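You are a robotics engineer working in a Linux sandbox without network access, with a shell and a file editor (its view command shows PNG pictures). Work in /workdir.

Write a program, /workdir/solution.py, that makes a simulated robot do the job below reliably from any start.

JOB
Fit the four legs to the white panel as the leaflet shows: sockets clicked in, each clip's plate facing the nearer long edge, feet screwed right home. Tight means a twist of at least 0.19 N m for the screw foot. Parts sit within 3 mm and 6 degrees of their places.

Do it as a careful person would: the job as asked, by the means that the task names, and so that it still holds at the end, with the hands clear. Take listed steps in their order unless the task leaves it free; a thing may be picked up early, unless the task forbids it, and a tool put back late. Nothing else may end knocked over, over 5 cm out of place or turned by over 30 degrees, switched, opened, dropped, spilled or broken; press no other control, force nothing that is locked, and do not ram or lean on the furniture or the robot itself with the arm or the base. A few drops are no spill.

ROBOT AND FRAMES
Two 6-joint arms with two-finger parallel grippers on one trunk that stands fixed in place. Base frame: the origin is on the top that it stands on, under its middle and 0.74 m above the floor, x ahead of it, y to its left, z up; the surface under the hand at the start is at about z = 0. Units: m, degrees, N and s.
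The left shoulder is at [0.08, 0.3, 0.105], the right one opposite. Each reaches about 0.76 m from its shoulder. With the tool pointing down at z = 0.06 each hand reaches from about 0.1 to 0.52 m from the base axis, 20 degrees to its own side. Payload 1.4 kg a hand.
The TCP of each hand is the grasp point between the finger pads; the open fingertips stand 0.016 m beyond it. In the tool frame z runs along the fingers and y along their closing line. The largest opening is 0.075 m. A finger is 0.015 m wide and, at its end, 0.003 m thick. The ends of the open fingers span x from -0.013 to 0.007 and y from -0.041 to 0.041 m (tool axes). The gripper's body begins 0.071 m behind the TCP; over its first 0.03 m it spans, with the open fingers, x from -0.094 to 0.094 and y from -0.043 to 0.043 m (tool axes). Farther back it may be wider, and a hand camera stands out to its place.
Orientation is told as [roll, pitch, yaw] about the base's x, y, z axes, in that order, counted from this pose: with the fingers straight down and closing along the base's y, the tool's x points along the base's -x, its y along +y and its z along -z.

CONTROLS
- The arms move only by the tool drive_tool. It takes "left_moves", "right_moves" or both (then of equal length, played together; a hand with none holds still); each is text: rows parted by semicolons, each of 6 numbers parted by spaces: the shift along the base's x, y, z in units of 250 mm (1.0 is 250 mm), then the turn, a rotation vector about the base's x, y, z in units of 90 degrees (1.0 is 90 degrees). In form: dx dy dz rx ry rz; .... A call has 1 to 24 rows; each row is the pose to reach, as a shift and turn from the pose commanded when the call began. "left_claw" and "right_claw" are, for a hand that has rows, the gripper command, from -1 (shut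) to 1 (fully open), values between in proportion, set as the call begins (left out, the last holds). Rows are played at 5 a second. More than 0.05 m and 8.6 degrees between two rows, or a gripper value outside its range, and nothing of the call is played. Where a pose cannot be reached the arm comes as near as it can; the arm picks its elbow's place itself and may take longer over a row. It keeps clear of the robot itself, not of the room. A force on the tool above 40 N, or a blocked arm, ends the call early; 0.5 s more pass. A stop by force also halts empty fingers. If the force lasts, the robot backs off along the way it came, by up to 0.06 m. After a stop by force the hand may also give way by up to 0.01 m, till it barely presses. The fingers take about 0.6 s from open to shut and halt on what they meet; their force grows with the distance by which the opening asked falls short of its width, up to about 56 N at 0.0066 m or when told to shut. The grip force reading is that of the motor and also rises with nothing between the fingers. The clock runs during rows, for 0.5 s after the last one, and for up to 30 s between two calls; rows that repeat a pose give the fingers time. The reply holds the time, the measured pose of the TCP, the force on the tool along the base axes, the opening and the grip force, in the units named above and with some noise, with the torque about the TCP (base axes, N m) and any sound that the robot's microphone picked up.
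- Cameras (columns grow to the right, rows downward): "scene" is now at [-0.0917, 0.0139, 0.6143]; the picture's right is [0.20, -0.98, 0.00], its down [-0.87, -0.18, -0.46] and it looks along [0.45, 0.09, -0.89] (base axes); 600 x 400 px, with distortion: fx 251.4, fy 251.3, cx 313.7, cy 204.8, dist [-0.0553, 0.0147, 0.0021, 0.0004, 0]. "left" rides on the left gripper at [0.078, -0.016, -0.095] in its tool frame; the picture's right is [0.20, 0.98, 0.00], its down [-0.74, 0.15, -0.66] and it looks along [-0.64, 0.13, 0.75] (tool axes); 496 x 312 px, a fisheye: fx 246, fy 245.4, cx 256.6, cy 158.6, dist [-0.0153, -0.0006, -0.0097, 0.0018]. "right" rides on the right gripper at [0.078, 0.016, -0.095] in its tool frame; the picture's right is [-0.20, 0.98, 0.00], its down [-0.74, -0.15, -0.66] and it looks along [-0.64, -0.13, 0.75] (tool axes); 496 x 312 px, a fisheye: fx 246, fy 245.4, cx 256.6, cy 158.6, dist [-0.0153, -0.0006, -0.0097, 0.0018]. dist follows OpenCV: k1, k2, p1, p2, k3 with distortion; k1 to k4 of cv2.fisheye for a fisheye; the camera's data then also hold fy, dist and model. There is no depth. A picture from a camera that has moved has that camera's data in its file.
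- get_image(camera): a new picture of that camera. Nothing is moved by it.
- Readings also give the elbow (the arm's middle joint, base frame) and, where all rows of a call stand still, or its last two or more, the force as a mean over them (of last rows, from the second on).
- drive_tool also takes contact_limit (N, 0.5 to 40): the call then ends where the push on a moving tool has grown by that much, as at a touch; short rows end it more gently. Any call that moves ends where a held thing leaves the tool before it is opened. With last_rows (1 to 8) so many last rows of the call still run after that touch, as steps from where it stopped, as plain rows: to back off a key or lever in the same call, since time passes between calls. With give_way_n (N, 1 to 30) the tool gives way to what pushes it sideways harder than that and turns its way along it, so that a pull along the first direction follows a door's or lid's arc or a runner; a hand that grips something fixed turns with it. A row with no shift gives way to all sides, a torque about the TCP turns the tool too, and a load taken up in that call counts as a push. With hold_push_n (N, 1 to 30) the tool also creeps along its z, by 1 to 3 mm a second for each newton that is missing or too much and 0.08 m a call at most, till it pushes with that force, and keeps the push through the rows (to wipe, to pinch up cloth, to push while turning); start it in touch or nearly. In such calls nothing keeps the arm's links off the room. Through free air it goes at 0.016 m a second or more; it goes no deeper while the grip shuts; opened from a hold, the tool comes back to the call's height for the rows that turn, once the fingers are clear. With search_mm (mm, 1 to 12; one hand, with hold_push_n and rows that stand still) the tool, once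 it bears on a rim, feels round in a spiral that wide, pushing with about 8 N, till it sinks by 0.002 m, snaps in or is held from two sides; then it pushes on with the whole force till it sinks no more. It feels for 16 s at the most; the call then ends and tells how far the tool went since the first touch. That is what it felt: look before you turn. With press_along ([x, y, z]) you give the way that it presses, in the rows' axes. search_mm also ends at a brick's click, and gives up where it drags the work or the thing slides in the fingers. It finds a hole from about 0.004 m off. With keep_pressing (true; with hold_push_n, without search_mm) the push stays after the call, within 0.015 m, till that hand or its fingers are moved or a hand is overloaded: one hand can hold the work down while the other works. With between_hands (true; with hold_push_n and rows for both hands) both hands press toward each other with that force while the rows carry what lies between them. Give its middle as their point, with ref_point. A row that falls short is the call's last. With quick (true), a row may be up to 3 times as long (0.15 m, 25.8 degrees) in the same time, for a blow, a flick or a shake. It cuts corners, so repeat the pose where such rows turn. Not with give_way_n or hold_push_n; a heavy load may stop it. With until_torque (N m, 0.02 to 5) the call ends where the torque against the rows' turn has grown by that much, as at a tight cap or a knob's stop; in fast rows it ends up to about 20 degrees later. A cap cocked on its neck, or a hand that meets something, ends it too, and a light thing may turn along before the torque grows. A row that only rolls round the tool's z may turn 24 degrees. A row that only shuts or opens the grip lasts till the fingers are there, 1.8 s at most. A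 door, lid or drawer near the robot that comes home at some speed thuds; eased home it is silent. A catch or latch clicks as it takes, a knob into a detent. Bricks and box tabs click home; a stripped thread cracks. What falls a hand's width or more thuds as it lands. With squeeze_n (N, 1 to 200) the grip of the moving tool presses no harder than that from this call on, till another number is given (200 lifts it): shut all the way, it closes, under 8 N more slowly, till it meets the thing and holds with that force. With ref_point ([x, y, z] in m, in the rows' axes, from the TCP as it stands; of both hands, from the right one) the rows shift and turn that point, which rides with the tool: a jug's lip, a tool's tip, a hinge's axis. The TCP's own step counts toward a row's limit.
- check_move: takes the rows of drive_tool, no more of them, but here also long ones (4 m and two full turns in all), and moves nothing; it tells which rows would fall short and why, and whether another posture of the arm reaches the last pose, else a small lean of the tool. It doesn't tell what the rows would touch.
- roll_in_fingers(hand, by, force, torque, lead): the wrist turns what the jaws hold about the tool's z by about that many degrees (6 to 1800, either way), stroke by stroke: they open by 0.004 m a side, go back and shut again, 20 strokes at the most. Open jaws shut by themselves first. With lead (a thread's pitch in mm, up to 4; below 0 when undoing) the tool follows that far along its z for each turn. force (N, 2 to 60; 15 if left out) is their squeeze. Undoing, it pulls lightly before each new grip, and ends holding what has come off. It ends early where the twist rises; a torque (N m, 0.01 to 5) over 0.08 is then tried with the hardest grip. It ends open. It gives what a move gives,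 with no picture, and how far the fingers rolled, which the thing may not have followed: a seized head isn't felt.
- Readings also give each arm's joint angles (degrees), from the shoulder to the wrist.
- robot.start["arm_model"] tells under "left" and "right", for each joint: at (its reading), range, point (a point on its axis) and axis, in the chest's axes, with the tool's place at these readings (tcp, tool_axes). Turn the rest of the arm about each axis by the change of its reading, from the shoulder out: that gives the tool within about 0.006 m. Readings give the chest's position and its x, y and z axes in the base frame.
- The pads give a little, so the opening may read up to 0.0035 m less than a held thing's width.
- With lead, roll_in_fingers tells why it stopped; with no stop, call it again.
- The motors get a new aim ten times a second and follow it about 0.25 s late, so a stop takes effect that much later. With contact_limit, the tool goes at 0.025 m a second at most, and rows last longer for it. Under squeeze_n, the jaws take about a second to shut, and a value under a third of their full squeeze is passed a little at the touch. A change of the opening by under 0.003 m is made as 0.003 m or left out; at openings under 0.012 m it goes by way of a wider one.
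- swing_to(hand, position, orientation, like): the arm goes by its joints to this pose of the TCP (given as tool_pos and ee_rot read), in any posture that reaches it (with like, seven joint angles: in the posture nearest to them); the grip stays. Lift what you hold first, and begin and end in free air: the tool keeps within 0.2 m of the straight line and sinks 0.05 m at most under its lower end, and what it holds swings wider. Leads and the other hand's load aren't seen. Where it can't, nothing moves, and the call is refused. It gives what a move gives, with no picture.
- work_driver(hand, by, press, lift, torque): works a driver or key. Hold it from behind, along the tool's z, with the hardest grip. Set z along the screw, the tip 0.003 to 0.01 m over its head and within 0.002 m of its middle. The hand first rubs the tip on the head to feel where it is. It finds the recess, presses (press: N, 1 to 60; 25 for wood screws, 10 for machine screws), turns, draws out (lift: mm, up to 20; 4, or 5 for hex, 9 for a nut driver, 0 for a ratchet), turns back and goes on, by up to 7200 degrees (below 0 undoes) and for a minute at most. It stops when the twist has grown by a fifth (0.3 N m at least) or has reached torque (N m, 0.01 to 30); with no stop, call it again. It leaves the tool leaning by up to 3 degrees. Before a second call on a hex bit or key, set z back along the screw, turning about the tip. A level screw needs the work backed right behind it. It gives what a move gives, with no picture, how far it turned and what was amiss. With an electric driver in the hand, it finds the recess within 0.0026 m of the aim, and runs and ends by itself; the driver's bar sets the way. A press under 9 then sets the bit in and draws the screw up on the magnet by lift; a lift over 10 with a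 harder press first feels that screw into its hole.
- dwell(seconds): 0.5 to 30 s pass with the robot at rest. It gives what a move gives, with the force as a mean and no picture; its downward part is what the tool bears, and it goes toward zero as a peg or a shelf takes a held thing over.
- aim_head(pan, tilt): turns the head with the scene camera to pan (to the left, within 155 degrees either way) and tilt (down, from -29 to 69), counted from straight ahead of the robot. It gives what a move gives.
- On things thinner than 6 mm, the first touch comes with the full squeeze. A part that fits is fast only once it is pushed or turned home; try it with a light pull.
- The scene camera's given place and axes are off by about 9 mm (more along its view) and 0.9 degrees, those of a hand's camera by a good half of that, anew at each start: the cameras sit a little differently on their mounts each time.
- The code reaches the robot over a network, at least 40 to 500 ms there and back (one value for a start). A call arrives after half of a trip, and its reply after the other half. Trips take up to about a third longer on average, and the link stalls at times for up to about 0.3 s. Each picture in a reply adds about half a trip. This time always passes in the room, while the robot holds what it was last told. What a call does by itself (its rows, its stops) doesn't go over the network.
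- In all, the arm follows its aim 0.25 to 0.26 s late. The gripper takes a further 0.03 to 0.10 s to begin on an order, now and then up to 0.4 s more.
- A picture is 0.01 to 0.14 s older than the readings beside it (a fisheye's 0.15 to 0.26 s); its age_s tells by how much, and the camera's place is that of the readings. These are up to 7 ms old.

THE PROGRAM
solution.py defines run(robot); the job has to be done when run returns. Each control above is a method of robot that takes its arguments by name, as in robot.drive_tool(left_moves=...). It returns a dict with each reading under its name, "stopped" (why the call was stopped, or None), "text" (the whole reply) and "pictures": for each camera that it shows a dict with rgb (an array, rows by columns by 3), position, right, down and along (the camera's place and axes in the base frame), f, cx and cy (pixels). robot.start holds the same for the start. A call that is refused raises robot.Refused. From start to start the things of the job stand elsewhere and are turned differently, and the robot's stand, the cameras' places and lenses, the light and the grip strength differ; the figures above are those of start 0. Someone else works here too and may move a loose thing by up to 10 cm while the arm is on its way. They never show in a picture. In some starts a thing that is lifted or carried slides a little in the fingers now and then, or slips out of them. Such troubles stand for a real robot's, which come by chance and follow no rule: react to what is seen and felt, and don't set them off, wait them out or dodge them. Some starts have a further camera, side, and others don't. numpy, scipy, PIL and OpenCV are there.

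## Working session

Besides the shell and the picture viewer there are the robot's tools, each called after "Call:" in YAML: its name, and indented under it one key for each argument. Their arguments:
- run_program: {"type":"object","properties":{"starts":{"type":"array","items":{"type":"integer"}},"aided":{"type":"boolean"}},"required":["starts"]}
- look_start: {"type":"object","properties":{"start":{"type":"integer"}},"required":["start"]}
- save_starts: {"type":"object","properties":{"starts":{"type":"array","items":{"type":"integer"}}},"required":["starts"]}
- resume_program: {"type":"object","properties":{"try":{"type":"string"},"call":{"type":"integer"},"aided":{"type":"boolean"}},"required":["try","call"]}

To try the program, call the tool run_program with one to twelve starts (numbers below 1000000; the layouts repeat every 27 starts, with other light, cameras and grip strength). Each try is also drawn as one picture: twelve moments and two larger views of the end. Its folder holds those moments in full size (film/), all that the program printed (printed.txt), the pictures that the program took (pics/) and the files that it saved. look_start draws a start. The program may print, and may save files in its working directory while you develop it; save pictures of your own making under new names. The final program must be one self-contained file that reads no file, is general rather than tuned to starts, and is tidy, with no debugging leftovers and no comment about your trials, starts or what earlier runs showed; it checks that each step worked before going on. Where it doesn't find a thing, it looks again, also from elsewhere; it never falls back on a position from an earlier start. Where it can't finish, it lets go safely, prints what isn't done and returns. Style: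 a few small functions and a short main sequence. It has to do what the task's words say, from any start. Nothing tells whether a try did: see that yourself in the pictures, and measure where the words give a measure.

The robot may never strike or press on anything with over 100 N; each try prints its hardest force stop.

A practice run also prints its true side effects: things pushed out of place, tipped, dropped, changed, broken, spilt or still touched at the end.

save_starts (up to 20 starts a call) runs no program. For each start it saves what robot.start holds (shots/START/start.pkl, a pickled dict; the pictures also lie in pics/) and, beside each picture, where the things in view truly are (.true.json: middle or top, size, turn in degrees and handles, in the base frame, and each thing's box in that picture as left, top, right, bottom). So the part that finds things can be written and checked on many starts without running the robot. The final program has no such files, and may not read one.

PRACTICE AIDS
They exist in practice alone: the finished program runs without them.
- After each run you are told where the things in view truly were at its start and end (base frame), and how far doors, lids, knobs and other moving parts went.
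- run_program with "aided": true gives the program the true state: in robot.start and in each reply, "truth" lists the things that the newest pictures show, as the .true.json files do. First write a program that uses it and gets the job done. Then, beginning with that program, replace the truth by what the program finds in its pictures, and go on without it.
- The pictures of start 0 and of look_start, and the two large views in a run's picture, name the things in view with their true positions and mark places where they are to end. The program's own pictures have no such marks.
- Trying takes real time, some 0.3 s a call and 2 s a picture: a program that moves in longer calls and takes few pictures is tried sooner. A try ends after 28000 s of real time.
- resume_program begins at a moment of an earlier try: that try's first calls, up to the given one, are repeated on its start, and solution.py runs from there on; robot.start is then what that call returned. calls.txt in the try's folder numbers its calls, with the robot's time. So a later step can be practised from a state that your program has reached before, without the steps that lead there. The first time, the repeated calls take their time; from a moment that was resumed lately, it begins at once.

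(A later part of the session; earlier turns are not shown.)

Call:
run_program:
  starts: [453,454,455,456,457,458,459,460,461,462,463,464]

```text
start 453: the program ran to its end; ended at 2296 s after 1849 calls; force stops 0; side effects: none; picture: runs/070_start453/film.png
truly, at the start (base frame, m): leg tube middle [0.419, 0.579, 0.048], turned -65.0 degrees; plinth clip middle [0.209, -0.045, 0.035], turned -90.0 degrees; leg tube middle [0.112, 0.397, 0.048], turned 84.0 degrees; plinth clip middle [0.244, -0.116, 0.038], turned -149.0 degrees; leg tube middle [0.277, 0.727, 0.048], turned -31.0 degrees; plinth clip middle [0.209, -0.195, 0.035], turned -90.0 degrees; leg tube middle [0.217, 0.763, 0.048], turned 122.0 degrees; plinth clip middle [0.291, -0.268, 0.035], turned 66.0 degrees; leg socket middle [0.364, 0.412, 0.022], turned 80.0 degrees; screw foot middle [0.19, 0.032, 0.019], turned -75.0 degrees; leg socket middle [0.215, 0.52, 0.034], turned -90.0 degrees; screw foot middle [0.377, -0.244, 0.019], turned 61.0 degrees; leg socket middle [0.215, 0.595, 0.034], turned -90.0 degrees; leg socket middle [0.151, 0.675, 0.021], turned 60.0 degrees; screw foot middle [0.104, 0.005, 0.019], turned -105.0 degrees; leaflet middle [0.584, 0.287, 0.133], turned -73.0 degrees
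truly, at the end (base frame, m): leg tube middle [0.355, 0.3, 0.07], turned -44.0 degrees; plinth clip middle [0.209, 0.3, 0.055], turned -92.0 degrees; leg tube middle [0.215, 0.3, 0.07], turned 70.0 degrees; plinth clip middle [0.209, 0.1, 0.055], turned -92.0 degrees; leg tube middle [0.355, 0.1, 0.07], turned -89.0 degrees; plinth clip middle [0.361, 0.3, 0.055], turned 90.0 degrees; leg tube middle [0.215, 0.1, 0.07], turned 39.0 degrees; plinth clip middle [0.362, 0.1, 0.055], turned 89.0 degrees; leg socket middle [0.355, 0.1, 0.026], turned -23.0 degrees; screw foot middle [0.355, 0.1, 0.114], turned -71.0 degrees; leg socket middle [0.355, 0.3, 0.026], turned -158.0 degrees; screw foot middle [0.215, 0.1, 0.114], turned 157.0 degrees; leg socket middle [0.215, 0.1, 0.026], turned 149.0 degrees; screw foot middle [0.215, 0.3, 0.114], turned -63.0 degrees; leg socket middle [0.215, 0.3, 0.026], turned -100.0 degrees; screw foot middle [0.355, 0.3, 0.114], turned 37.0 degrees
All four legs are fitted.

start 454: the program ran to its end; ended at 1348 s after 1043 calls; force stops 0; side effects: none; picture: runs/070_start454/film.png
truly, at the start (base frame, m): leg tube middle [0.551, 0.442, 0.048], turned 93.0 degrees; plinth clip middle [0.259, 0.005, 0.035], turned -90.0 degrees; leg tube middle [0.168, 0.509, 0.048], turned 114.0 degrees; plinth clip middle [0.261, -0.069, 0.035], turned -87.0 degrees; leg tube middle [0.386, 0.436, 0.048], turned -42.0 degrees; plinth clip middle [0.278, -0.136, 0.038], turned 155.0 degrees; leg tube middle [0.564, 0.716, 0.048], turned -162.0 degrees; plinth clip middle [0.317, -0.211, 0.035], turned -82.0 degrees; leg socket middle [0.265, 0.495, 0.034], turned -90.0 degrees; screw foot middle [0.448, -0.104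, 0.019], turned 22.0 degrees; leg socket middle [0.192, 0.603, 0.02], turned 168.0 degrees; screw foot middle [0.305, 0.083, 0.02], turned -27.0 degrees; leg socket middle [0.193, 0.695, 0.02], turned -127.0 degrees; screw foot middle [0.479, 0.038, 0.019], turned 141.0 degrees; leg socket middle [0.316, 0.811, 0.02], turned 119.0 degrees; screw foot middle [0.102, 0.045, 0.019], turned 33.0 degrees
truly, at the end (base frame, m): leg tube middle [0.551, 0.442, 0.048], turned 93.0 degrees; plinth clip middle [0.259, 0.005, 0.035], turned -90.0 degrees; leg tube middle [0.168, 0.509, 0.048], turned 114.0 degrees; plinth clip middle [0.261, -0.069, 0.035], turned -87.0 degrees; leg tube middle [0.386, 0.436, 0.048], turned -42.0 degrees; plinth clip middle [0.278, -0.136, 0.038], turned 155.0 degrees; leg tube middle [0.564, 0.716, 0.048], turned -162.0 degrees; plinth clip middle [0.317, -0.211, 0.035], turned -82.0 degrees; leg socket middle [0.265, 0.35, 0.026], turned -110.0 degrees; screw foot middle [0.448, -0.104, 0.019], turned 22.0 degrees; leg socket middle [0.265, 0.15, 0.027], turned 29.0 degrees; screw foot middle [0.305, 0.083, 0.02], turned -27.0 degrees; leg socket middle [0.405, 0.35, 0.026], turned 163.0 degrees; screw foot middle [0.479, 0.038, 0.019], turned 141.0 degrees; leg socket middle [0.411, 0.826, 0.02], turned 116.0 degrees; screw foot middle [0.102, 0.045, 0.019], turned 33.0 degrees
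Looking again, as a socket is no longer where it was.
Looking again, as no socket can be got to its place.
Looking again, as no socket can be got to its place.
Looking again, as no socket can be got to its place.
Looking again, as no socket can be got to its place.
Looking again, as no socket can be got to its place.
Looking again, as no socket can be got to its place.
Looking again, as no socket can be got to its place.
Not finished: no socket can be got to its place.
Leg 1 lacks: socket, tube, clip, foot, screwing home.
Leg 2 lacks: tube, clip, foot, screwing home.
Leg 3 lacks: tube, clip, foot, screwing home.
Leg 4 lacks: tube, clip, foot, screwing home.

start 455: the program ran to its end; ended at 5170 s after 5001 calls; force stops 0; side effects: none; picture: runs/070_start455/film.png
truly, at the start (base frame, m): leg tube middle [0.459, 0.35, 0.048], turned 72.0 degrees; plinth clip middle [0.259, -0.095, 0.035], turned -90.0 degrees; leg tube middle [0.301, 0.341, 0.048], turned -77.0 degrees; plinth clip middle [0.232, -0.161, 0.036], turned 14.0 degrees; leg tube middle [0.179, 0.303, 0.048], turned -105.0 degrees; plinth clip middle [0.259, -0.245, 0.035], turned -90.0 degrees; leg tube middle [0.499, 0.52, 0.048], turned -35.0 degrees; plinth clip middle [0.259, -0.32, 0.035], turned -90.0 degrees; screw foot middle [0.553, -0.151, 0.019], turned 28.0 degrees; leg socket middle [0.16, 0.502, 0.02], turned 137.0 degrees; screw foot middle [0.192, -0.021, 0.019], turned -1.0 degrees; leg socket middle [0.171, 0.592, 0.02], turned 105.0 degrees; screw foot middle [0.234, -0.402, 0.019], turned 141.0 degrees; leg socket middle [0.209, 0.688, 0.02], turned 83.0 degrees; screw foot middle [0.06, -0.122, 0.019], turned -77.0 degrees; leaflet middle [0.603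, 0.223, 0.133], turned -90.0 degrees
truly, at the end (base frame, m): leg tube middle [0.459, 0.35, 0.048], turned 72.0 degrees; plinth clip middle [0.259, -0.095, 0.035], turned -90.0 degrees; leg tube middle [0.301, 0.341, 0.048], turned -77.0 degrees; plinth clip middle [0.232, -0.161, 0.036], turned 14.0 degrees; leg tube middle [0.179, 0.303, 0.048], turned -105.0 degrees; plinth clip middle [0.259, -0.245, 0.035], turned -90.0 degrees; leg tube middle [0.499, 0.52, 0.048], turned -35.0 degrees; plinth clip middle [0.259, -0.32, 0.035], turned -90.0 degrees; leg socket middle [0.158, 0.498, 0.02], turned 83.0 degrees; screw foot middle [0.553, -0.151, 0.019], turned 28.0 degrees; leg socket middle [0.265, 0.25, 0.026], turned 77.0 degrees; screw foot middle [0.192, -0.021, 0.019], turned -1.0 degrees; leg socket middle [0.265, 0.05, 0.026], turned -13.0 degrees; screw foot middle [0.234, -0.402, 0.019], turned 141.0 degrees; leg socket middle [0.405, 0.25, 0.026], turned 20.0 degrees; screw foot middle [0.06, -0.122, 0.019], turned -77.0 degrees
Looking again, as the left arm was stopped on its way.
Looking again, as a socket does not go into its place.
Looking again, as a socket does not go into its place.
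Looking again, as a socket does not go into its place.
Looking again, as a socket does not go into its place.
Looking again, as a socket does not go into its place.
Looking again, as a socket does not go into its place.
Looking again, as a socket does not go into its place.
Not finished: a socket does not go into its place.
Leg 1 lacks: socket, tube, clip, foot, screwing home.
Leg 2 lacks: socket, tube, clip, foot, screwing home.
Leg 3 lacks: tube, clip, foot, screwing home.
Leg 4 lacks: tube, clip, foot, screwing home.

start 456: the program ran to its end; ended at 2529 s after 1692 calls; force stops 0; side effects: none; picture: runs/070_start456/film.png
truly, at the start (base frame, m): leg tube middle [0.527, 0.322, 0.048], turned 89.0 degrees; plinth clip middle [0.26, -0.147, 0.035], turned -95.0 degrees; leg tube middle [0.121, 0.159, 0.048], turned 11.0 degrees; plinth clip middle [0.259, -0.22, 0.035], turned -90.0 degrees; leg tube middle [0.181, 0.652, 0.048], turned -176.0 degrees; plinth clip middle [0.328, -0.259, 0.035], turned -177.0 degrees; leg tube middle [0.087, 0.516, 0.048], turned 100.0 degrees; plinth clip middle [0.283, -0.395, 0.037], turned 177.0 degrees; leg socket middle [0.166, 0.332, 0.02], turned -84.0 degrees; screw foot middle [0.138, 0.026, 0.019], turned -53.0 degrees; leg socket middle [0.165, 0.451, 0.02], turned 168.0 degrees; screw foot middle [0.427, -0.068, 0.019], turned 48.0 degrees; leg socket middle [0.265, 0.495, 0.034], turned -90.0 degrees; screw foot middle [0.286, -0.468, 0.019], turned -158.0 degrees; leg socket middle [0.415, 0.516, 0.022], turned 101.0 degrees; screw foot middle [0.413, -0.386, 0.02], turned 91.0 degrees
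truly, at the end (base frame, m): leg tube middle [0.265, 0.2, 0.07], turned 108.0 degrees; plinth clip middle [0.259, 0.2, 0.055], turned -90.0 degrees; leg tube middle [0.405, 0.0, 0.07], turned 21.0 degrees; plinth clip middle [0.258, 0.0, 0.055], turned -90.0 degrees; leg tube middle [0.405, 0.2, 0.07], turned 85.0 degrees; plinth clip middle [0.411, 0.0, 0.055], turned 90.0 degrees; leg tube middle [0.265, 0.0, 0.071], turned -12.0 degrees; plinth clip middle [0.411, 0.2, 0.055], turned 89.0 degrees; leg socket middle [0.265, 0.0, 0.026], turned -144.0 degrees; screw foot middle [0.405, 0.2, 0.114], turned -1.0 degrees; leg socket middle [0.405, 0.2, 0.026], turned 65.0 degrees; screw foot middle [0.265, 0.2, 0.114], turned 129.0 degrees; leg socket middle [0.265, 0.2, 0.026], turned -170.0 degrees; screw foot middle [0.265, 0.0, 0.114], turned -28.0 degrees; leg socket middle [0.405, 0.0, 0.026], turned 60.0 degrees; screw foot middle [0.405, 0.0, 0.114], turned 162.0 degrees
All four legs are fitted.

start 457: the program ran to its end; ended at 3193 s after 2683 calls; force stops 0; side effects: none; picture: runs/070_start457/film.png
truly, at the start (base frame, m): leg tube middle [0.544, 0.535, 0.048], turned -147.0 degrees; plinth clip middle [0.259, -0.095, 0.035], turned -90.0 degrees; leg tube middle [0.112, 0.2, 0.048], turned -71.0 degrees; plinth clip middle [0.259, -0.17, 0.035], turned -90.0 degrees; leg tube middle [0.511, 0.375, 0.048], turned -62.0 degrees; plinth clip middle [0.315, -0.241, 0.035], turned 80.0 degrees; leg tube middle [0.393, 0.316, 0.048], turned -99.0 degrees; plinth clip middle [0.257, -0.319, 0.035], turned -84.0 degrees; leg socket middle [0.19, 0.386, 0.02], turned 109.0 degrees; screw foot middle [0.408, -0.059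, 0.02], turned 168.0 degrees; leg socket middle [0.159, 0.48, 0.02], turned 63.0 degrees; screw foot middle [0.422, -0.211, 0.019], turned -161.0 degrees; leg socket middle [0.198, 0.598, 0.02], turned 61.0 degrees; screw foot middle [0.118, -0.053, 0.019], turned -53.0 degrees; leg socket middle [0.237, 0.695, 0.02], turned 53.0 degrees; screw foot middle [0.155, -0.218, 0.019], turned 169.0 degrees
truly, at the end (base frame, m): leg tube middle [0.405, 0.05, 0.07], turned -164.0 degrees; plinth clip middle [0.286, 0.242, 0.066], turned -101.0 degrees; leg tube middle [0.298, 0.239, 0.077], turned 155.0 degrees; plinth clip middle [0.259, 0.05, 0.055], turned -91.0 degrees; leg tube middle [0.405, 0.25, 0.07], turned -26.0 degrees; plinth clip middle [0.411, 0.05, 0.055], turned 89.0 degrees; leg tube middle [0.265, 0.05, 0.07], turned -158.0 degrees; plinth clip middle [0.411, 0.25, 0.055], turned 88.0 degrees; leg socket middle [0.405, 0.05, 0.026], turned -2.0 degrees; screw foot middle [0.265, 0.05, 0.114], turned -170.0 degrees; leg socket middle [0.265, 0.05, 0.026], turned -59.0 degrees; screw foot middle [0.169, 0.253, 0.019], turned 104.0 degrees; leg socket middle [0.276, 0.244, 0.038], turned -25.0 degrees; screw foot middle [0.405, 0.25, 0.114], turned 93.0 degrees; leg socket middle [0.405, 0.25, 0.026], turned -61.0 degrees; screw foot middle [0.405, 0.05, 0.114], turned -37.0 degrees
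Looking again, as the right arm was stopped on its way.
Looking again, as the fingers missed a foot.
Looking again, as the fingers missed a foot.
Looking again, as the fingers missed a foot.
Looking again, as the fingers missed a foot.
Looking again, as the fingers missed a foot.
Looking again, as the fingers missed a foot.
Looking again, as the fingers missed a foot.
Looking again, as the fingers missed a foot.
Not finished: the fingers missed a foot.
Leg 4 lacks: screwing home.

start 458: the program ran to its end; ended at 2025 s after 1618 calls; force stops 0; side effects: none; picture: runs/070_start458/film.png
truly, at the start (base frame, m): leg tube middle [0.086, 0.595, 0.048], turned -95.0 degrees; plinth clip middle [0.259, -0.095, 0.035], turned -90.0 degrees; leg tube middle [0.092, 0.501, 0.048], turned 54.0 degrees; plinth clip middle [0.318, -0.167, 0.035], turned -49.0 degrees; leg tube middle [0.419, 0.534, 0.048], turned 33.0 degrees; plinth clip middle [0.259, -0.245, 0.035], turned -90.0 degrees; leg tube middle [0.46, 0.624, 0.048], turned 11.0 degrees; plinth clip middle [0.264, -0.335, 0.038], turned 45.0 degrees; leg socket middle [0.238, 0.328, 0.02], turned 84.0 degrees; screw foot middle [0.125, 0.085, 0.019], turned 126.0 degrees; leg socket middle [0.167, 0.473, 0.02], turned -155.0 degrees; screw foot middle [0.288, -0.019, 0.019], turned 79.0 degrees; leg socket middle [0.265, 0.545, 0.034], turned -90.0 degrees; screw foot middle [0.414, -0.277, 0.02], turned 90.0 degrees; leg socket middle [0.265, 0.62, 0.034], turned -90.0 degrees; screw foot middle [0.368, -0.426, 0.019], turned -122.0 degrees
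truly, at the end (base frame, m): leg tube middle [0.265, 0.05, 0.07], turned 167.0 degrees; plinth clip middle [0.259, 0.25, 0.055], turned -92.0 degrees; leg tube middle [0.265, 0.25, 0.07], turned -5.0 degrees; plinth clip middle [0.258, 0.05, 0.055], turned -91.0 degrees; leg tube middle [0.405, 0.25, 0.07], turned 22.0 degrees; plinth clip middle [0.411, 0.25, 0.055], turned 91.0 degrees; leg tube middle [0.405, 0.05, 0.071], turned -31.0 degrees; plinth clip middle [0.412, 0.05, 0.055], turned 89.0 degrees; leg socket middle [0.405, 0.05, 0.026], turned -56.0 degrees; screw foot middle [0.405, 0.25, 0.114], turned -156.0 degrees; leg socket middle [0.405, 0.25, 0.026], turned 154.0 degrees; screw foot middle [0.265, 0.25, 0.114], turned 150.0 degrees; leg socket middle [0.265, 0.25, 0.026], turned -153.0 degrees; screw foot middle [0.405, 0.05, 0.114], turned 156.0 degrees; leg socket middle [0.265, 0.05, 0.026], turned 149.0 degrees; screw foot middle [0.265, 0.05, 0.114], turned 0.0 degrees
All four legs are fitted.

start 459: the program ran to its end; ended at 2267 s after 1855 calls; force stops 0; side effects: none; picture: runs/070_start459/film.png
truly, at the start (base frame, m): leg tube middle [0.125, 0.189, 0.048], turned -131.0 degrees; plinth clip middle [0.259, -0.095, 0.035], turned -90.0 degrees; leg tube middle [0.393, 0.677, 0.048], turned 156.0 degrees; plinth clip middle [0.262, -0.171, 0.035], turned -80.0 degrees; leg tube middle [0.189, 0.696, 0.048], turned 146.0 degrees; plinth clip middle [0.259, -0.245, 0.035], turned -90.0 degrees; leg tube middle [0.482, 0.544, 0.048], turned 68.0 degrees; plinth clip middle [0.287, -0.333, 0.038], turned 174.0 degrees; leg socket middle [0.293, 0.329, 0.02], turned -53.0 degrees; screw foot middle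 [0.409, -0.085, 0.02], turned 80.0 degrees; screw foot middle [0.209, -0.016, 0.019], turned 143.0 degrees; leg socket middle [0.357, 0.473, 0.034], turned 44.0 degrees; screw foot middle [0.435, -0.28, 0.019], turned 100.0 degrees; leg socket middle [0.265, 0.62, 0.034], turned -90.0 degrees; screw foot middle [0.369, -0.441, 0.019], turned -101.0 degrees; leaflet middle [0.641, 0.038, 0.133], turned -105.0 degrees
truly, at the end (base frame, m): leg tube middle [0.265, 0.25, 0.07], turned -85.0 degrees; plinth clip middle [0.259, 0.25, 0.055], turned -89.0 degrees; leg tube middle [0.405, 0.05, 0.07], turned 114.0 degrees; plinth clip middle [0.258, 0.05, 0.055], turned -91.0 degrees; leg tube middle [0.265, 0.05, 0.07], turned 57.0 degrees; plinth clip middle [0.411, 0.25, 0.055], turned 91.0 degrees; leg tube middle [0.405, 0.25, 0.071], turned 84.0 degrees; plinth clip middle [0.411, 0.05, 0.055], turned 89.0 degrees; leg socket middle [0.405, 0.05, 0.026], turned -169.0 degrees; screw foot middle [0.405, 0.25, 0.114], turned 164.0 degrees; leg socket middle [0.405, 0.25, 0.026], turned 79.0 degrees; screw foot middle [0.265, 0.25, 0.114], turned -100.0 degrees; leg socket middle [0.265, 0.25, 0.026], turned -1.0 degrees; screw foot middle [0.265, 0.05, 0.114], turned -171.0 degrees; leg socket middle [0.265, 0.05, 0.026], turned 159.0 degrees; screw foot middle [0.405, 0.05, 0.114], turned 8.0 degrees
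Looking again, as the fingers met something at a socket.
Looking again, as the fingers met something at a socket.
All four legs are fitted.

start 460: the program ran to its end; ended at 2431 s after 1808 calls; force stops 0; side effects: none; picture: runs/070_start460/film.png
truly, at the start (base frame, m): leg tube middle [0.365, 0.413, 0.048], turned 115.0 degrees; plinth clip middle [0.209, -0.045, 0.035], turned -90.0 degrees; leg tube middle [0.036, 0.451, 0.048], turned 155.0 degrees; plinth clip middle [0.209, -0.122, 0.035], turned -95.0 degrees; leg tube middle [0.41, 0.733, 0.048], turned -107.0 degrees; plinth clip middle [0.286, -0.103, 0.035], turned 51.0 degrees; leg tube middle [0.034, 0.535, 0.048], turned -38.0 degrees; plinth clip middle [0.228, -0.202, 0.039], turned -92.0 degrees; leg socket middle [0.215, 0.445, 0.034], turned -90.0 degrees; screw foot middle [0.178, 0.029, 0.019], turned 92.0 degrees; leg socket middle [0.215, 0.52, 0.034], turned -90.0 degrees; screw foot middle [0.505, -0.023, 0.019], turned -2.0 degrees; leg socket middle [0.136, 0.652, 0.02], turned -175.0 degrees; screw foot middle [0.408, -0.22, 0.019], turned 113.0 degrees; leg socket middle [0.217, 0.75, 0.02], turned 136.0 degrees; screw foot middle [0.099, -0.091, 0.019], turned -165.0 degrees
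truly, at the end (base frame, m): leg tube middle [0.355, 0.3, 0.07], turned 86.0 degrees; plinth clip middle [0.209, 0.1, 0.055], turned -91.0 degrees; leg tube middle [0.355, 0.1, 0.07], turned 27.0 degrees; plinth clip middle [0.209, 0.3, 0.055], turned -91.0 degrees; leg tube middle [0.215, 0.3, 0.07], turned -99.0 degrees; plinth clip middle [0.361, 0.3, 0.055], turned 89.0 degrees; leg tube middle [0.215, 0.1, 0.07], turned -152.0 degrees; plinth clip middle [0.362, 0.1, 0.055], turned 90.0 degrees; leg socket middle [0.355, 0.3, 0.026], turned -156.0 degrees; screw foot middle [0.355, 0.3, 0.114], turned -176.0 degrees; leg socket middle [0.215, 0.1, 0.026], turned 149.0 degrees; screw foot middle [0.215, 0.3, 0.114], turned 179.0 degrees; leg socket middle [0.355, 0.1, 0.026], turned 65.0 degrees; screw foot middle [0.215, 0.1, 0.114], turned -153.0 degrees; leg socket middle [0.215, 0.3, 0.026], turned 97.0 degrees; screw foot middle [0.355, 0.1, 0.114], turned -55.0 degrees
Looking again, as the fingers missed a foot.
All four legs are fitted.

start 461: the program ran to its end; ended at 2835 s after 1782 calls; force stops 0; side effects: none; picture: runs/070_start461/film.png
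truly, at the start (base frame, m): leg tube middle [0.428, 0.298, 0.048], turned 135.0 degrees; plinth clip middle [0.282, -0.154, 0.039], turned -47.0 degrees; leg tube middle [0.265, 0.266, 0.048], turned -169.0 degrees; plinth clip middle [0.259, -0.22, 0.035], turned -90.0 degrees; leg tube middle [0.339, 0.628, 0.048], turned 139.0 degrees; plinth clip middle [0.259, -0.295, 0.035], turned -90.0 degrees; leg tube middle [0.417, 0.519, 0.048], turned -153.0 degrees; plinth clip middle [0.243, -0.367, 0.038], turned 66.0 degrees; leg socket middle [0.194, 0.376, 0.02], turned -50.0 degrees; screw foot middle [0.099, 0.07, 0.019], turned 176.0 degrees; leg socket middle [0.157, 0.47, 0.02], turned 157.0 degrees; screw foot middle [0.183, -0.448, 0.019], turned -111.0 degrees; leg socket middle [0.265, 0.495, 0.034], turned -90.0 degrees; screw foot middle [0.375, -0.436, 0.019], turned -88.0 degrees; leg socket middle [0.264, 0.662, 0.02], turned 140.0 degrees; screw foot middle [0.418, -0.3, 0.019], turned -53.0 degrees
truly, at the end (base frame, m): leg tube middle [0.405, 0.2, 0.071], turned 156.0 degrees; plinth clip middle [0.259, 0.0, 0.055], turned -91.0 degrees; leg tube middle [0.405, 0.0, 0.07], turned -165.0 degrees; plinth clip middle [0.411, 0.2, 0.055], turned 91.0 degrees; leg tube middle [0.265, 0.0, 0.07], turned 42.0 degrees; plinth clip middle [0.411, 0.0, 0.055], turned 89.0 degrees; leg tube middle [0.265, 0.2, 0.07], turned 177.0 degrees; plinth clip middle [0.258, 0.2, 0.055], turned -92.0 degrees; leg socket middle [0.265, 0.0, 0.026], turned 169.0 degrees; screw foot middle [0.405, 0.2, 0.114], turned -23.0 degrees; leg socket middle [0.405, 0.2, 0.026], turned 68.0 degrees; screw foot middle [0.405, 0.0, 0.114], turned 52.0 degrees; leg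 socket middle [0.265, 0.2, 0.026], turned 178.0 degrees; screw foot middle [0.265, 0.2, 0.114], turned 27.0 degrees; leg socket middle [0.405, 0.0, 0.026], turned -10.0 degrees; screw foot middle [0.265, 0.0, 0.114], turned 19.0 degrees
Looking again, as a foot is no longer where it was.
All four legs are fitted.

start 462: the program ran to its end; ended at 1981 s after 1694 calls; force stops 0; side effects: none; picture: runs/070_start462/film.png
truly, at the start (base frame, m): leg tube middle [0.452, 0.433, 0.048], turned -132.0 degrees; plinth clip middle [0.28, 0.001, 0.039], turned -123.0 degrees; leg tube middle [0.208, 0.772, 0.048], turned 98.0 degrees; plinth clip middle [0.259, -0.071, 0.035], turned -88.0 degrees; leg tube middle [0.453, 0.497, 0.048], turned -51.0 degrees; plinth clip middle [0.289, -0.151, 0.038], turned 168.0 degrees; leg tube middle [0.178, 0.469, 0.048], turned -167.0 degrees; plinth clip middle [0.26, -0.218, 0.035], turned -89.0 degrees; leg socket middle [0.265, 0.495, 0.034], turned -90.0 degrees; screw foot middle [0.074, 0.15, 0.019], turned 122.0 degrees; leg socket middle [0.265, 0.57, 0.034], turned -90.0 degrees; screw foot middle [0.225, -0.293, 0.019], turned -60.0 degrees; leg socket middle [0.425, 0.642, 0.02], turned -80.0 degrees; screw foot middle [0.429, -0.12, 0.019], turned 121.0 degrees; leg socket middle [0.383, 0.812, 0.02], turned -79.0 degrees; screw foot middle [0.074, -0.116, 0.019], turned 43.0 degrees
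truly, at the end (base frame, m): leg tube middle [0.405, 0.35, 0.07], turned -97.0 degrees; plinth clip middle [0.258, 0.35, 0.055], turned -93.0 degrees; leg tube middle [0.265, 0.35, 0.071], turned 83.0 degrees; plinth clip middle [0.259, 0.151, 0.055], turned -91.0 degrees; leg tube middle [0.405, 0.15, 0.071], turned -57.0 degrees; plinth clip middle [0.412, 0.15, 0.055], turned 89.0 degrees; leg tube middle [0.265, 0.15, 0.071], turned 135.0 degrees; plinth clip middle [0.411, 0.35, 0.055], turned 89.0 degrees; leg socket middle [0.265, 0.15, 0.026], turned -173.0 degrees; screw foot middle [0.265, 0.35, 0.114], turned -134.0 degrees; leg socket middle [0.265, 0.35, 0.026], turned -131.0 degrees; screw foot middle [0.405, 0.15, 0.114], turned 131.0 degrees; leg socket middle [0.405, 0.35, 0.026], turned -120.0 degrees; screw foot middle [0.405, 0.35, 0.114], turned -143.0 degrees; leg socket middle [0.405, 0.15, 0.026], turned -121.0 degrees; screw foot middle [0.265, 0.15, 0.114], turned 84.0 degrees
All four legs are fitted.

start 463: the program ran to its end; ended at 2207 s after 1646 calls; force stops 0; side effects: none; picture: runs/070_start463/film.png
truly, at the start (base frame, m): leg tube middle [0.073, 0.478, 0.048], turned 74.0 degrees; plinth clip middle [0.277, -0.048, 0.035], turned 52.0 degrees; leg tube middle [0.366, 0.472, 0.048], turned 73.0 degrees; plinth clip middle [0.253, -0.133, 0.035], turned 2.0 degrees; leg tube middle [0.294, 0.764, 0.048], turned -115.0 degrees; plinth clip middle [0.209, -0.195, 0.035], turned -90.0 degrees; leg tube middle [0.461, 0.581, 0.048], turned -64.0 degrees; plinth clip middle [0.199, -0.262, 0.039], turned 43.0 degrees; leg socket middle [0.237, 0.375, 0.02], turned -146.0 degrees; screw foot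 middle [0.321, 0.029, 0.019], turned 96.0 degrees; leg socket middle [0.215, 0.52, 0.034], turned -90.0 degrees; screw foot middle [0.107, 0.119, 0.019], turned 33.0 degrees; leg socket middle [0.387, 0.579, 0.02], turned -103.0 degrees; screw foot middle [0.45, -0.223, 0.019], turned 87.0 degrees; leg socket middle [0.215, 0.67, 0.034], turned -90.0 degrees; screw foot middle [0.258, -0.345, 0.019], turned -32.0 degrees
truly, at the end (base frame, m): leg tube middle [0.215, 0.3, 0.07], turned 38.0 degrees; plinth clip middle [0.361, 0.3, 0.055], turned 88.0 degrees; leg tube middle [0.355, 0.3, 0.07], turned 80.0 degrees; plinth clip middle [0.362, 0.099, 0.055], turned 90.0 degrees; leg tube middle [0.215, 0.1, 0.07], turned 174.0 degrees; plinth clip middle [0.208, 0.1, 0.055], turned -91.0 degrees; leg tube middle [0.355, 0.099, 0.071], turned -88.0 degrees; plinth clip middle [0.209, 0.3, 0.055], turned -92.0 degrees; leg socket middle [0.215, 0.3, 0.026], turned -153.0 degrees; screw foot middle [0.215, 0.3, 0.114], turned -118.0 degrees; leg socket middle [0.215, 0.1, 0.026], turned 160.0 degrees; screw foot middle [0.355, 0.3, 0.114], turned 180.0 degrees; leg socket middle [0.355, 0.1, 0.026], turned -153.0 degrees; screw foot middle [0.215, 0.1, 0.114], turned -179.0 degrees; leg socket middle [0.355, 0.3, 0.026], turned -171.0 degrees; screw foot middle [0.355, 0.099, 0.114], turned 96.0 degrees
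All four legs are fitted.

start 464: the program ran to its end; ended at 2467 s after 1744 calls; force stops 0; side effects: none; picture: runs/070_start464/film.png
truly, at the start (base frame, m): leg tube middle [0.362, 0.613, 0.048], turned 151.0 degrees; plinth clip middle [0.254, -0.146, 0.035], turned -83.0 degrees; leg tube middle [-0.018, 0.365, 0.048], turned 134.0 degrees; plinth clip middle [0.208, -0.217, 0.035], turned -86.0 degrees; leg tube middle [0.401, 0.313, 0.048], turned -42.0 degrees; plinth clip middle [0.209, -0.295, 0.035], turned -90.0 degrees; leg tube middle [0.06, 0.537, 0.048], turned 78.0 degrees; plinth clip middle [0.209, -0.37, 0.035], turned -90.0 degrees; leg socket middle [0.231, 0.291, 0.022], turned -171.0 degrees; screw foot middle [0.147, -0.005, 0.019], turned 135.0 degrees; leg socket middle [0.215, 0.42, 0.034], turned -90.0 degrees; screw foot middle [0.421, -0.09, 0.019], turned -72.0 degrees; leg socket middle [0.215, 0.495, 0.034], turned -90.0 degrees; screw foot middle [0.334, -0.439, 0.019], turned 38.0 degrees; leg socket middle [0.392, 0.537, 0.02], turned -44.0 degrees; screw foot middle [0.224, -0.494, 0.019], turned -84.0 degrees
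truly, at the end (base frame, m): leg tube middle [0.355, 0.0, 0.07], turned 95.0 degrees; plinth clip middle [0.209, 0.0, 0.055], turned -92.0 degrees; leg tube middle [0.215, 0.2, 0.07], turned -25.0 degrees; plinth clip middle [0.361, 0.2, 0.055], turned 89.0 degrees; leg tube middle [0.355, 0.2, 0.07], turned -7.0 degrees; plinth clip middle [0.362, 0.0, 0.055], turned 88.0 degrees; leg tube middle [0.215, 0.0, 0.07], turned -43.0 degrees; plinth clip middle [0.209, 0.2, 0.055], turned -91.0 degrees; leg socket middle [0.355, 0.0, 0.026], turned -130.0 degrees; screw foot middle [0.215, 0.2, 0.114], turned -74.0 degrees; leg socket middle [0.215, 0.0, 0.026], turned 153.0 degrees; screw foot middle [0.355, 0.2, 0.114], turned -17.0 degrees; leg socket middle [0.355, 0.2, 0.026], turned -173.0 degrees; screw foot middle [0.215, 0.0, 0.114], turned 146.0 degrees; leg socket middle [0.215, 0.2, 0.026], turned -55.0 degrees; screw foot middle [0.355, 0.0, 0.114], turned 49.0 degrees
All four legs are fitted.
```

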